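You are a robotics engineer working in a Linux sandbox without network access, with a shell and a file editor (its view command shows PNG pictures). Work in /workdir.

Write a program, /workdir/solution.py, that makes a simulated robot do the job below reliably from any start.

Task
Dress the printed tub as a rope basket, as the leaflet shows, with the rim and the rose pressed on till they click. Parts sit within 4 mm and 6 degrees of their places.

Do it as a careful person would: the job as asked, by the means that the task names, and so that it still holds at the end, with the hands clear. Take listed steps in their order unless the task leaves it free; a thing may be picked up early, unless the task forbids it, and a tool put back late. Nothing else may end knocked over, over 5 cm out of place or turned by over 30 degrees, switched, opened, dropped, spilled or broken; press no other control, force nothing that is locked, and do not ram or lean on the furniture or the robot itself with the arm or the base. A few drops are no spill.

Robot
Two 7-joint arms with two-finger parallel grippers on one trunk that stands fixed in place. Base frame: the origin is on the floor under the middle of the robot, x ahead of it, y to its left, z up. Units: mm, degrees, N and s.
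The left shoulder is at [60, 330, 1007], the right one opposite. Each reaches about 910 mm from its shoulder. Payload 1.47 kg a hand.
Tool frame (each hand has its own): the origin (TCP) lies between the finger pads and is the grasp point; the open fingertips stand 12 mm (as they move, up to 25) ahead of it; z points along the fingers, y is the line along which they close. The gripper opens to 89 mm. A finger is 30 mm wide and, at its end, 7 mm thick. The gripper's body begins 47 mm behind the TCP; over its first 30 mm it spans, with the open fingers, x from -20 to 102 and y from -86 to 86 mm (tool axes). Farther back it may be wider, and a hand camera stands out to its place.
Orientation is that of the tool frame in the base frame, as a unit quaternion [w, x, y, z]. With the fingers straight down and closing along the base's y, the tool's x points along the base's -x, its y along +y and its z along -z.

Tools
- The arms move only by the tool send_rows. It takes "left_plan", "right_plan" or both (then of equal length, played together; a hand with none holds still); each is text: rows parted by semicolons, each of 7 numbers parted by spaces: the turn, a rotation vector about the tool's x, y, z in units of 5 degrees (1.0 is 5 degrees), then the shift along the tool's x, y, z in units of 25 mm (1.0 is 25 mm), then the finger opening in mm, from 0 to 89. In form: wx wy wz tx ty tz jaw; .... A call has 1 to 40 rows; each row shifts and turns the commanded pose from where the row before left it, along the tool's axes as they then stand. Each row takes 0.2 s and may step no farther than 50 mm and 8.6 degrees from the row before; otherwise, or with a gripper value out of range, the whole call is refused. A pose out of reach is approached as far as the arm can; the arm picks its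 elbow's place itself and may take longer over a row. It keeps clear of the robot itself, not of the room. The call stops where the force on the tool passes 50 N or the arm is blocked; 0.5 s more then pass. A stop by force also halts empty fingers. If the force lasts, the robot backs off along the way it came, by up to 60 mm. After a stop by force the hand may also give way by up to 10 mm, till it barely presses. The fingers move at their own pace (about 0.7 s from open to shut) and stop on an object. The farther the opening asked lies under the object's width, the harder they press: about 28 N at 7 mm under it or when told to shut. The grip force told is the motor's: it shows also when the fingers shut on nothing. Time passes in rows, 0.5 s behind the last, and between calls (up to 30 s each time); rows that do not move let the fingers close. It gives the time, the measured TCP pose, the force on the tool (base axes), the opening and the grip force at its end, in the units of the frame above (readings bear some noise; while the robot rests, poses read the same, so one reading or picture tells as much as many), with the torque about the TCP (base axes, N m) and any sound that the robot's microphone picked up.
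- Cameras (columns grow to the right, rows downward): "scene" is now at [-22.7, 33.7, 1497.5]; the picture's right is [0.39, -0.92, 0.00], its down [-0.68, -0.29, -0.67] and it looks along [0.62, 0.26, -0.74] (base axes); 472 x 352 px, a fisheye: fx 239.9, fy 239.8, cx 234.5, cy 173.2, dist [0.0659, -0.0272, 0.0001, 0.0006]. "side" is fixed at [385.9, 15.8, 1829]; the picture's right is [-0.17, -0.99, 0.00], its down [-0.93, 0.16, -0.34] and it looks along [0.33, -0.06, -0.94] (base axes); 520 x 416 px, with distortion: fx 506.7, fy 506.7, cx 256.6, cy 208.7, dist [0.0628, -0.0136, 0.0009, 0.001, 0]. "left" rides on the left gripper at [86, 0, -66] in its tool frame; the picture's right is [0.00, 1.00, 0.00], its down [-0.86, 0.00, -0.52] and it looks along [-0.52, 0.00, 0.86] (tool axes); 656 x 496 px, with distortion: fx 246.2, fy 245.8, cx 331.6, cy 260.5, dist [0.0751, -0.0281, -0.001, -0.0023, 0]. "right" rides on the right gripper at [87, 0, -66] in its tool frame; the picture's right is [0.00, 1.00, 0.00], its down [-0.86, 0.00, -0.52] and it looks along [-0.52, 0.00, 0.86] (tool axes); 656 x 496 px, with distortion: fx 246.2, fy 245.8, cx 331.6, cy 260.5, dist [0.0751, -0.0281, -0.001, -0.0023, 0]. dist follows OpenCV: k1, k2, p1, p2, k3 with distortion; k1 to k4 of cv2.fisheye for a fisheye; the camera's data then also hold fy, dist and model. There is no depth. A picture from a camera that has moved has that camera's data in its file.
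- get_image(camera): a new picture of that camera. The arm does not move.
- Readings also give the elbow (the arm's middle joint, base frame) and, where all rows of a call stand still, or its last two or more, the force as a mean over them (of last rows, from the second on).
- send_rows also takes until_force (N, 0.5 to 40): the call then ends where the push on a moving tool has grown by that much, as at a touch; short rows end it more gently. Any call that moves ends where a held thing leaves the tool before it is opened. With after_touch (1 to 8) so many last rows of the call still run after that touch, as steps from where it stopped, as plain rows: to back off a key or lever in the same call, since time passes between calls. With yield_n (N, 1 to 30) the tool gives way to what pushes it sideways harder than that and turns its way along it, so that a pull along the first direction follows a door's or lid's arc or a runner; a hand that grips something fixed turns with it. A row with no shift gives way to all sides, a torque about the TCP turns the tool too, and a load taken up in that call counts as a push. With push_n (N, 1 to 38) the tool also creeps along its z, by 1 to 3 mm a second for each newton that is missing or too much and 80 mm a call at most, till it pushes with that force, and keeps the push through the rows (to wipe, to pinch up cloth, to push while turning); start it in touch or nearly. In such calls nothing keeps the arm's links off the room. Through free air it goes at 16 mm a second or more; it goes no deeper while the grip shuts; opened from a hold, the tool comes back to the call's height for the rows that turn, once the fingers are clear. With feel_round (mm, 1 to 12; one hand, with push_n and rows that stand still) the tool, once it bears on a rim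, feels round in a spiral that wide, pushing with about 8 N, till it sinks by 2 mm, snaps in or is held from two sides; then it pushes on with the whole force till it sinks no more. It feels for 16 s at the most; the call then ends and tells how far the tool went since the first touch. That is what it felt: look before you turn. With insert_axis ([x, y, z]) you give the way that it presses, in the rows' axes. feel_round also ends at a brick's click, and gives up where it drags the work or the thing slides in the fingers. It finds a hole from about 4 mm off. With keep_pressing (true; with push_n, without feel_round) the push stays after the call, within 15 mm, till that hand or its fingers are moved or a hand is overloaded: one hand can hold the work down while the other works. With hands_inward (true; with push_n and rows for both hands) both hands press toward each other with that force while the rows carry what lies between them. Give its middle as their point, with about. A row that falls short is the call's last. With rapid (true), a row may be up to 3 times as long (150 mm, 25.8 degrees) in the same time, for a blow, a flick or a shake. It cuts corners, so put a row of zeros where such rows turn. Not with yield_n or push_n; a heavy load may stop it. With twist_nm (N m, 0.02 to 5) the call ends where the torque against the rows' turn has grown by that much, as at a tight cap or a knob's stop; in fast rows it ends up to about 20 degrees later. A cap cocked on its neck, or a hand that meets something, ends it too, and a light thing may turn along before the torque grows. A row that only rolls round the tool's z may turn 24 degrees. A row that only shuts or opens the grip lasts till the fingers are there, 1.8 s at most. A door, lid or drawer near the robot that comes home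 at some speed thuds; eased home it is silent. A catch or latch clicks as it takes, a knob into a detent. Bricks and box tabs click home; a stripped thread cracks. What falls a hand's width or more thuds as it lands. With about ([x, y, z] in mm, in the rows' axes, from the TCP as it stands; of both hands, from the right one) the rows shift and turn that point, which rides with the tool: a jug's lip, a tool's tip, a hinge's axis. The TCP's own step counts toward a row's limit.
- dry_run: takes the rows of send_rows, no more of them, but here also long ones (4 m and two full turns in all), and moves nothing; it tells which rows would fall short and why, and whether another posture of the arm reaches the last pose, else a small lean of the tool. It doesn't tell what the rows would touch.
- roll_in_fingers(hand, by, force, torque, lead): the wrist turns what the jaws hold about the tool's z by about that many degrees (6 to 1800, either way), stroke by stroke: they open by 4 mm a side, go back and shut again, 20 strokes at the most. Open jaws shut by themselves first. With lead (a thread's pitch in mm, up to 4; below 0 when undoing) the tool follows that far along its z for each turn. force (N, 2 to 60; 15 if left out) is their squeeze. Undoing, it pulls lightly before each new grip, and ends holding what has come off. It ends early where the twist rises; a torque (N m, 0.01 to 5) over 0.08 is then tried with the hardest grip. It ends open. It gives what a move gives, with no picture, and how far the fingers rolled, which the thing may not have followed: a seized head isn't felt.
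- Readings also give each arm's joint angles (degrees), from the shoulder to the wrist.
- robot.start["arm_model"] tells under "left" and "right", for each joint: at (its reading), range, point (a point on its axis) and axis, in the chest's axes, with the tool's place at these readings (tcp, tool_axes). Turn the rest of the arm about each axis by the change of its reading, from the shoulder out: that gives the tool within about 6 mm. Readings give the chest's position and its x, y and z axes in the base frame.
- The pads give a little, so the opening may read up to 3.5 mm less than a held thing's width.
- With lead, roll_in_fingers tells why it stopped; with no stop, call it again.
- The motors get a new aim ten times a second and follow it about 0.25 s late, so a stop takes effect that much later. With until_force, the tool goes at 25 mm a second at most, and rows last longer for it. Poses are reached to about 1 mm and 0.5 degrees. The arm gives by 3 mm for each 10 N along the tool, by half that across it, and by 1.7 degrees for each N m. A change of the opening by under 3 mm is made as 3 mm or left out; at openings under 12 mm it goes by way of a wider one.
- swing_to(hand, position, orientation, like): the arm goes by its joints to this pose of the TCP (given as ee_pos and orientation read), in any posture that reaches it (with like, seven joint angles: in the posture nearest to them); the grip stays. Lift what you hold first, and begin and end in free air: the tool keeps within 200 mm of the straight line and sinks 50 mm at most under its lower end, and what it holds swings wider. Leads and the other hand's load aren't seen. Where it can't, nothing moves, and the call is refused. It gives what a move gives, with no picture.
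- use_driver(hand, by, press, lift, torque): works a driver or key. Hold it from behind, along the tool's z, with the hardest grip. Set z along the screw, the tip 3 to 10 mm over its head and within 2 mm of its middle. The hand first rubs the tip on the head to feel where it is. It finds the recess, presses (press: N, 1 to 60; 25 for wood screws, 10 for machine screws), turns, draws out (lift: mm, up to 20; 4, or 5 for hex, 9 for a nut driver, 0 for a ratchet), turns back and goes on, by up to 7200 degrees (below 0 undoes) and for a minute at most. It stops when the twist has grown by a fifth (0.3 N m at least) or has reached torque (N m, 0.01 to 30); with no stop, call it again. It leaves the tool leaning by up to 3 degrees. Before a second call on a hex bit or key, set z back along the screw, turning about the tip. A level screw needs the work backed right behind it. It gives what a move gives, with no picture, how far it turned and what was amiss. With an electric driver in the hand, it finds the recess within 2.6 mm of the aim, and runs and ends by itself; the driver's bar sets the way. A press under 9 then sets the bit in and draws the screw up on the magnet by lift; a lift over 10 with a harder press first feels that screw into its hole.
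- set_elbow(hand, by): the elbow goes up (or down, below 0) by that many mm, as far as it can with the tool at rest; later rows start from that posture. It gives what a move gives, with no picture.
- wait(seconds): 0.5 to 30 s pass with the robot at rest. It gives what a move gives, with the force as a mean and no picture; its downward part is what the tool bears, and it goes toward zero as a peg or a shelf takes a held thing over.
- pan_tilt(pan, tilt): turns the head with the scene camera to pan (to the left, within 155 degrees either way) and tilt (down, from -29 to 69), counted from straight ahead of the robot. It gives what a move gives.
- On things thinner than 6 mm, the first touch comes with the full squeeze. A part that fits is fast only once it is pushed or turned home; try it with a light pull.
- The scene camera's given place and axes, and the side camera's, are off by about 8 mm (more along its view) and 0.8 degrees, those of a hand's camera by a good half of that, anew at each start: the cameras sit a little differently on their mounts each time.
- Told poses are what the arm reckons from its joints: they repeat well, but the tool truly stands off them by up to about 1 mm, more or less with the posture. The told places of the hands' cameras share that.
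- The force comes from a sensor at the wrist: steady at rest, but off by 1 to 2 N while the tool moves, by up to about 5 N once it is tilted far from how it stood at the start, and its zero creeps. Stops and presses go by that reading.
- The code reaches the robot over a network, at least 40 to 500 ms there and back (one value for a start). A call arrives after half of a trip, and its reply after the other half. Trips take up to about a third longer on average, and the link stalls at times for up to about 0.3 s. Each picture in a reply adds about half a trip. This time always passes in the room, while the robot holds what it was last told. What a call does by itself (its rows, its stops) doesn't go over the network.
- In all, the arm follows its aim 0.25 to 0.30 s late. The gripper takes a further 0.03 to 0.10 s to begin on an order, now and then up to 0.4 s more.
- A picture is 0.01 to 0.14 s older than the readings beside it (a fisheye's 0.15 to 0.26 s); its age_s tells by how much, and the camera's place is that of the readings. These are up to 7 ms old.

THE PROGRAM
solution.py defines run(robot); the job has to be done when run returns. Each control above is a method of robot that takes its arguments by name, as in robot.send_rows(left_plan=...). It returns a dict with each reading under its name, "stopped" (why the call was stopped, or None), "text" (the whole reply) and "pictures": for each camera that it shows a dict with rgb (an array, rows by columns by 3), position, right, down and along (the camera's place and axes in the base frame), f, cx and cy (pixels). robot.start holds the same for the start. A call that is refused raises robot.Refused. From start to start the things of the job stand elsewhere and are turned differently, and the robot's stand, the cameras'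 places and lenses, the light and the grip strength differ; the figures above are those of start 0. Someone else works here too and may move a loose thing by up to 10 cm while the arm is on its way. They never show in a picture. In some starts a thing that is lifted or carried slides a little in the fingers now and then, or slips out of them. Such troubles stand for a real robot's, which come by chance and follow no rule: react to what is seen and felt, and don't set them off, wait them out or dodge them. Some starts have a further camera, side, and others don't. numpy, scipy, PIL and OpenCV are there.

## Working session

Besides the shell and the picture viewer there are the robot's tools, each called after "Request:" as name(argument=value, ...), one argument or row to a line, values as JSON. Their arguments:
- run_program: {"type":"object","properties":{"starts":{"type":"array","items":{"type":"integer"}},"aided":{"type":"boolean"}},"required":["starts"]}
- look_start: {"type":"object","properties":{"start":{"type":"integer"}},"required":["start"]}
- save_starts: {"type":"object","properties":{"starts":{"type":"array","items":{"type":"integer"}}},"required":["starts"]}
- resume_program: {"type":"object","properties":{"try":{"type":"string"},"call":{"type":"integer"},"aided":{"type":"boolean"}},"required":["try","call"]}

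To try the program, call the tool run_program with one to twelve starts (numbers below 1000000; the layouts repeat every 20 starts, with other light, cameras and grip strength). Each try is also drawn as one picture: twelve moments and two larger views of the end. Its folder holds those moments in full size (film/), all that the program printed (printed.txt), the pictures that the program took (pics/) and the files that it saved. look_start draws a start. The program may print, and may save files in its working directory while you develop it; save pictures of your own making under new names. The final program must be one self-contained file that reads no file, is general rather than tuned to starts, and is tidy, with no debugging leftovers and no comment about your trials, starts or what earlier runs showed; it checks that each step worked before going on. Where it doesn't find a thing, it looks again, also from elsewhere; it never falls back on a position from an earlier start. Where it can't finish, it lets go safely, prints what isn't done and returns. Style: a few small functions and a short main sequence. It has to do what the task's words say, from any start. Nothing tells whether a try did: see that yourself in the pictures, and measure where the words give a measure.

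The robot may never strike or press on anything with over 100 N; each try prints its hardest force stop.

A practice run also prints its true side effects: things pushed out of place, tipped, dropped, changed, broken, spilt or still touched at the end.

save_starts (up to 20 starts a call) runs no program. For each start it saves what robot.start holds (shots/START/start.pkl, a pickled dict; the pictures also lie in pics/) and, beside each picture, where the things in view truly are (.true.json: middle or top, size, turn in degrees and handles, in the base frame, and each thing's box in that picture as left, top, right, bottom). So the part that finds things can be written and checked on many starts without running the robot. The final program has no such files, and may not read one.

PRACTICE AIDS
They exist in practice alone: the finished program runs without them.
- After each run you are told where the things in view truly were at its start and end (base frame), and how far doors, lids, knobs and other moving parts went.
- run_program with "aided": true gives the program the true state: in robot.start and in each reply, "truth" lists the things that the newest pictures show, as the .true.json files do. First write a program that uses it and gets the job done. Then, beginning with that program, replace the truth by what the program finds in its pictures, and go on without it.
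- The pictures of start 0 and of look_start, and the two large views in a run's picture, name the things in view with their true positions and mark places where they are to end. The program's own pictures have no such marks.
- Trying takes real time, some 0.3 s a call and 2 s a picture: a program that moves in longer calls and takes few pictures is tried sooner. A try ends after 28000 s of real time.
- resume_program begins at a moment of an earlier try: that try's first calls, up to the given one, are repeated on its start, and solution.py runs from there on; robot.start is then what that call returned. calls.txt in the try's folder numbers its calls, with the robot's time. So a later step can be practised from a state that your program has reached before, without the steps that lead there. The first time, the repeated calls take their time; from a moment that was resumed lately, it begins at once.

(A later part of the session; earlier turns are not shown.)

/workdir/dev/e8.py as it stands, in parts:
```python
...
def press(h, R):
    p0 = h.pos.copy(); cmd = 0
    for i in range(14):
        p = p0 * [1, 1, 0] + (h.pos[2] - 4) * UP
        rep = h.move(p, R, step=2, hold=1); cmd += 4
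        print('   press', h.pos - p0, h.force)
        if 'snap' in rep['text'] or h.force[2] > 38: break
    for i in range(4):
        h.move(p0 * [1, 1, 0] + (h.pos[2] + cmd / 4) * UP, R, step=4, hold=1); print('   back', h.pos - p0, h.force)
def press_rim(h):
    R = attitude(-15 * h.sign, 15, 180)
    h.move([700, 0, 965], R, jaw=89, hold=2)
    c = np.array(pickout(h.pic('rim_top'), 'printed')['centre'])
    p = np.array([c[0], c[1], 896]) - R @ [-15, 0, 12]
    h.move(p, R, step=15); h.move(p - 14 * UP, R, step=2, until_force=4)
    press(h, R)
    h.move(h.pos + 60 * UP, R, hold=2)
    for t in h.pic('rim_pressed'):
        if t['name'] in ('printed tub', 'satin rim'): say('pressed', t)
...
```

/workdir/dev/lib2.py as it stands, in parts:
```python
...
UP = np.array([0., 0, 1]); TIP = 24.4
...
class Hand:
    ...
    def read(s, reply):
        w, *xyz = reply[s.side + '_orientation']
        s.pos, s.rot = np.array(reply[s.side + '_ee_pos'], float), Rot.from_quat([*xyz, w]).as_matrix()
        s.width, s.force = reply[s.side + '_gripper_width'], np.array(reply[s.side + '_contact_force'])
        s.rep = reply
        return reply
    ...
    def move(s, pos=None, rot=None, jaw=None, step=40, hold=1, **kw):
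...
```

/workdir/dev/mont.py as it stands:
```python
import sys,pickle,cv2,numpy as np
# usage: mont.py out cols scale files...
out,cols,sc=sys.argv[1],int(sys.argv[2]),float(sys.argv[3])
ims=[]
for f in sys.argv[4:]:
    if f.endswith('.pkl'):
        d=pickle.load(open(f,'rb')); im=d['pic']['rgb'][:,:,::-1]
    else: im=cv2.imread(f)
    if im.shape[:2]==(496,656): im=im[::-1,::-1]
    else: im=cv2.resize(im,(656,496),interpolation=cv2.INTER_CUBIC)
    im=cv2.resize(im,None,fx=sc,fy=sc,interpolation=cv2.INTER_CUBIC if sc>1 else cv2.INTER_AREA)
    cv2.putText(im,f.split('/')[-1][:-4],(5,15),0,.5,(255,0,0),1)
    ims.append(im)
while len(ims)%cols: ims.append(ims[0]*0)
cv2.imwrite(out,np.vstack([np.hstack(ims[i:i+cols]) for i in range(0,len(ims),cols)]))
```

View /workdir/runs/014_start3/film.png

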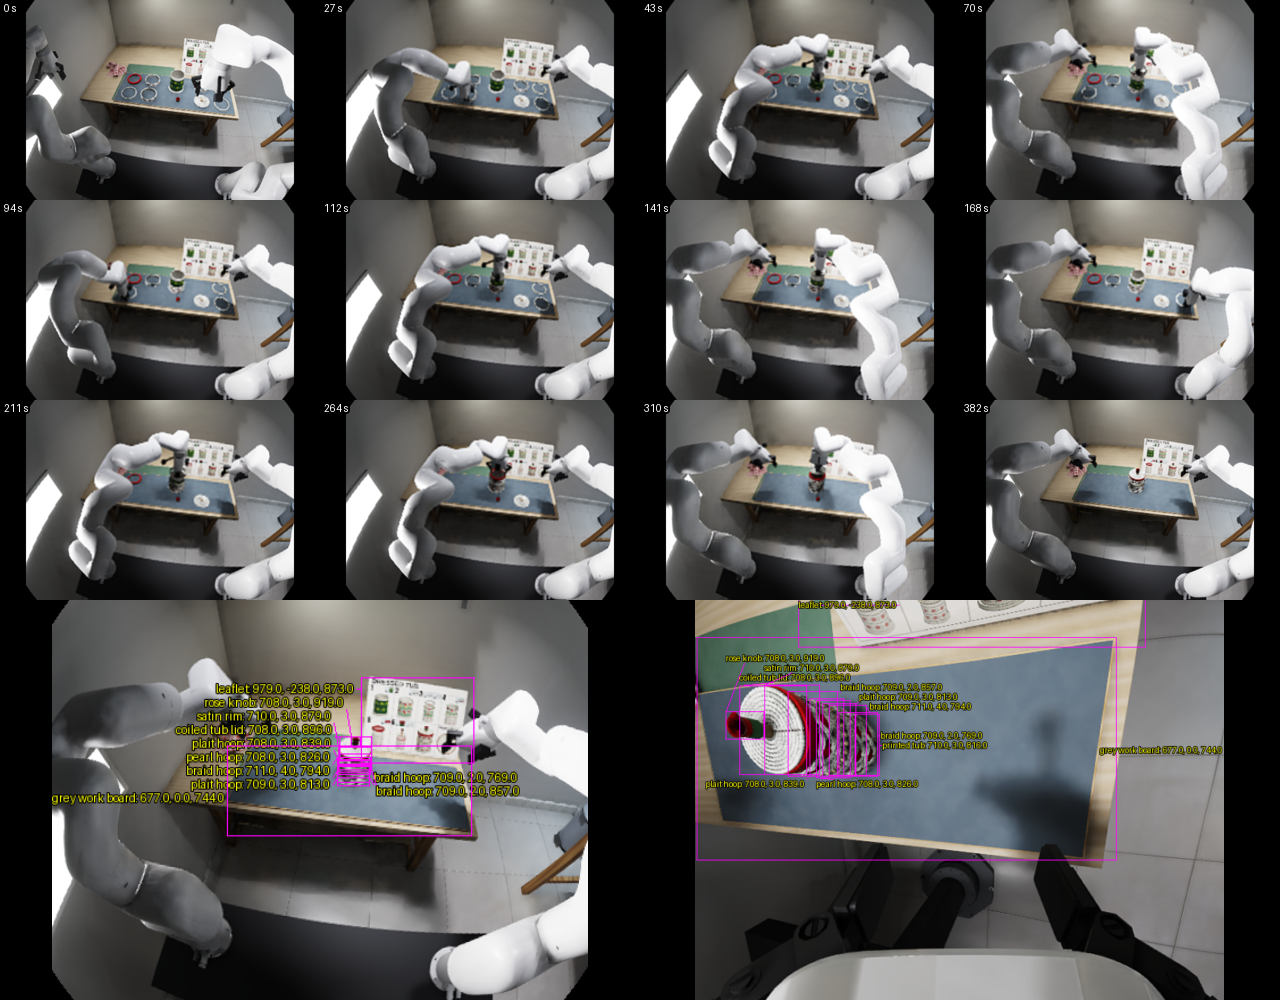

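```bash
cd /workdir; python3 - <<'E'
s=open('dev/e8.py').read()
s=s.replace("    h.move([700, 0, 965], R, jaw=89, hold=2)","    h.move([640, 0, 975], R, jaw=89, hold=0); h.move([700, 0, 965], R, hold=2)")
s=s.replace("p0 = h.pos.copy(); cmd = 0","p0 = h.pos.copy(); cmd = np.zeros(3)")
s=s.replace("rep = h.move(p, R, step=2, hold=1); cmd += 4","cmd += p - h.pos; rep = h.move(p, step=2, hold=1)")
s=s.replace("""    for i in range(4):
        h.move(p0 * [1, 1, 0] + (h.pos[2] + cmd / 4) * UP, R, step=4, hold=1); print('   back', h.pos - p0, h.force)""","""    h.move(h.pos - cmd, step=6, hold=1); print('   back', h.pos - p0, h.force)""")
s=s.replace("        print('   press', h.pos - p0, h.force)\n","")
open('dev/e8.py','w').write(s)
E
cat dev/lib2.py dev/e8.py > solution.py; cd runs/014_start3; ls *.pkl | tr '\n' ' '; python3 ../../dev/mont.py ../../v/a.png 3 0.8 *l_cal.pkl $(ls *_l_braid_look.pkl) $(ls *_r_plait_look.pkl) *lid_look.pkl *rose_look.pkl *rim_look.pkl *rim_top.pkl *rim_pressed.pkl; python3 ../../dev/mont.py ../../v/b.png 4 0.7 *r_pearl_{close,held,over,near}.pkl *l_rim_{close,held,over,near}.pkl *lid_{close,held,over,near}.pkl *rose_{close,held,over,near}.pkl
```

```text
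00092_l_cal.pkl 00115_l_braid_look.pkl 00133_r_cal.pkl 00155_r_braid_look.pkl 00218_l_braid_close.pkl 00267_l_braid_grip.pkl 00323_l_braid_held.pkl 00354_l_braid_over.pkl 00374_l_braid_near.pkl 00447_l_braid_after.pkl 00504_l_plait_look.pkl 00566_r_braid_close.pkl 00614_r_braid_grip.pkl 00667_r_braid_held.pkl 00697_r_braid_over.pkl 00718_r_braid_near.pkl 00790_r_braid_after.pkl 00847_r_pearl_look.pkl 00910_l_plait_close.pkl 00962_l_plait_grip.pkl 01026_l_plait_held.pkl 01057_l_plait_over.pkl 01077_l_plait_near.pkl 01140_l_plait_after.pkl 01196_l_braid_look.pkl 01258_r_pearl_close.pkl 01310_r_pearl_grip.pkl 01375_r_pearl_held.pkl 01405_r_pearl_over.pkl 01426_r_pearl_near.pkl 01489_r_pearl_after.pkl 01545_r_plait_look.pkl 01607_r_plait_close.pkl 01660_r_plait_grip.pkl 01725_r_plait_held.pkl 01755_r_plait_over.pkl 01775_r_plait_near.pkl 01838_r_plait_after.pkl 01892_r_lid_look.pkl 01955_l_braid_close.pkl 02004_l_braid_grip.pkl 02057_l_braid_held.pkl 02087_l_braid_over.pkl 02108_l_braid_near.pkl 02180_l_braid_after.pkl 02235_l_rim_look.pkl 02297_l_rim_close.pkl 02347_l_rim_grip.pkl 02412_l_rim_held.pkl 02442_l_rim_over.pkl 02462_l_rim_near.pkl 02523_l_rim_after.pkl 02545_l_rim_top.pkl 02814_l_rim_pressed.pkl 02966_r_lid_close.pkl 03014_r_lid_grip.pkl 03069_r_lid_held.pkl 03099_r_lid_over.pkl 03119_r_lid_near.pkl 03190_r_lid_after.pkl 03275_r_rose_look.pkl 03365_r_rose_close.pkl 03417_r_rose_grip.pkl 03470_r_rose_held.pkl 03499_r_rose_over.pkl 03519_r_rose_near.pkl 03729_r_rose_after.pkl 03812_r_end.pkl 
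```

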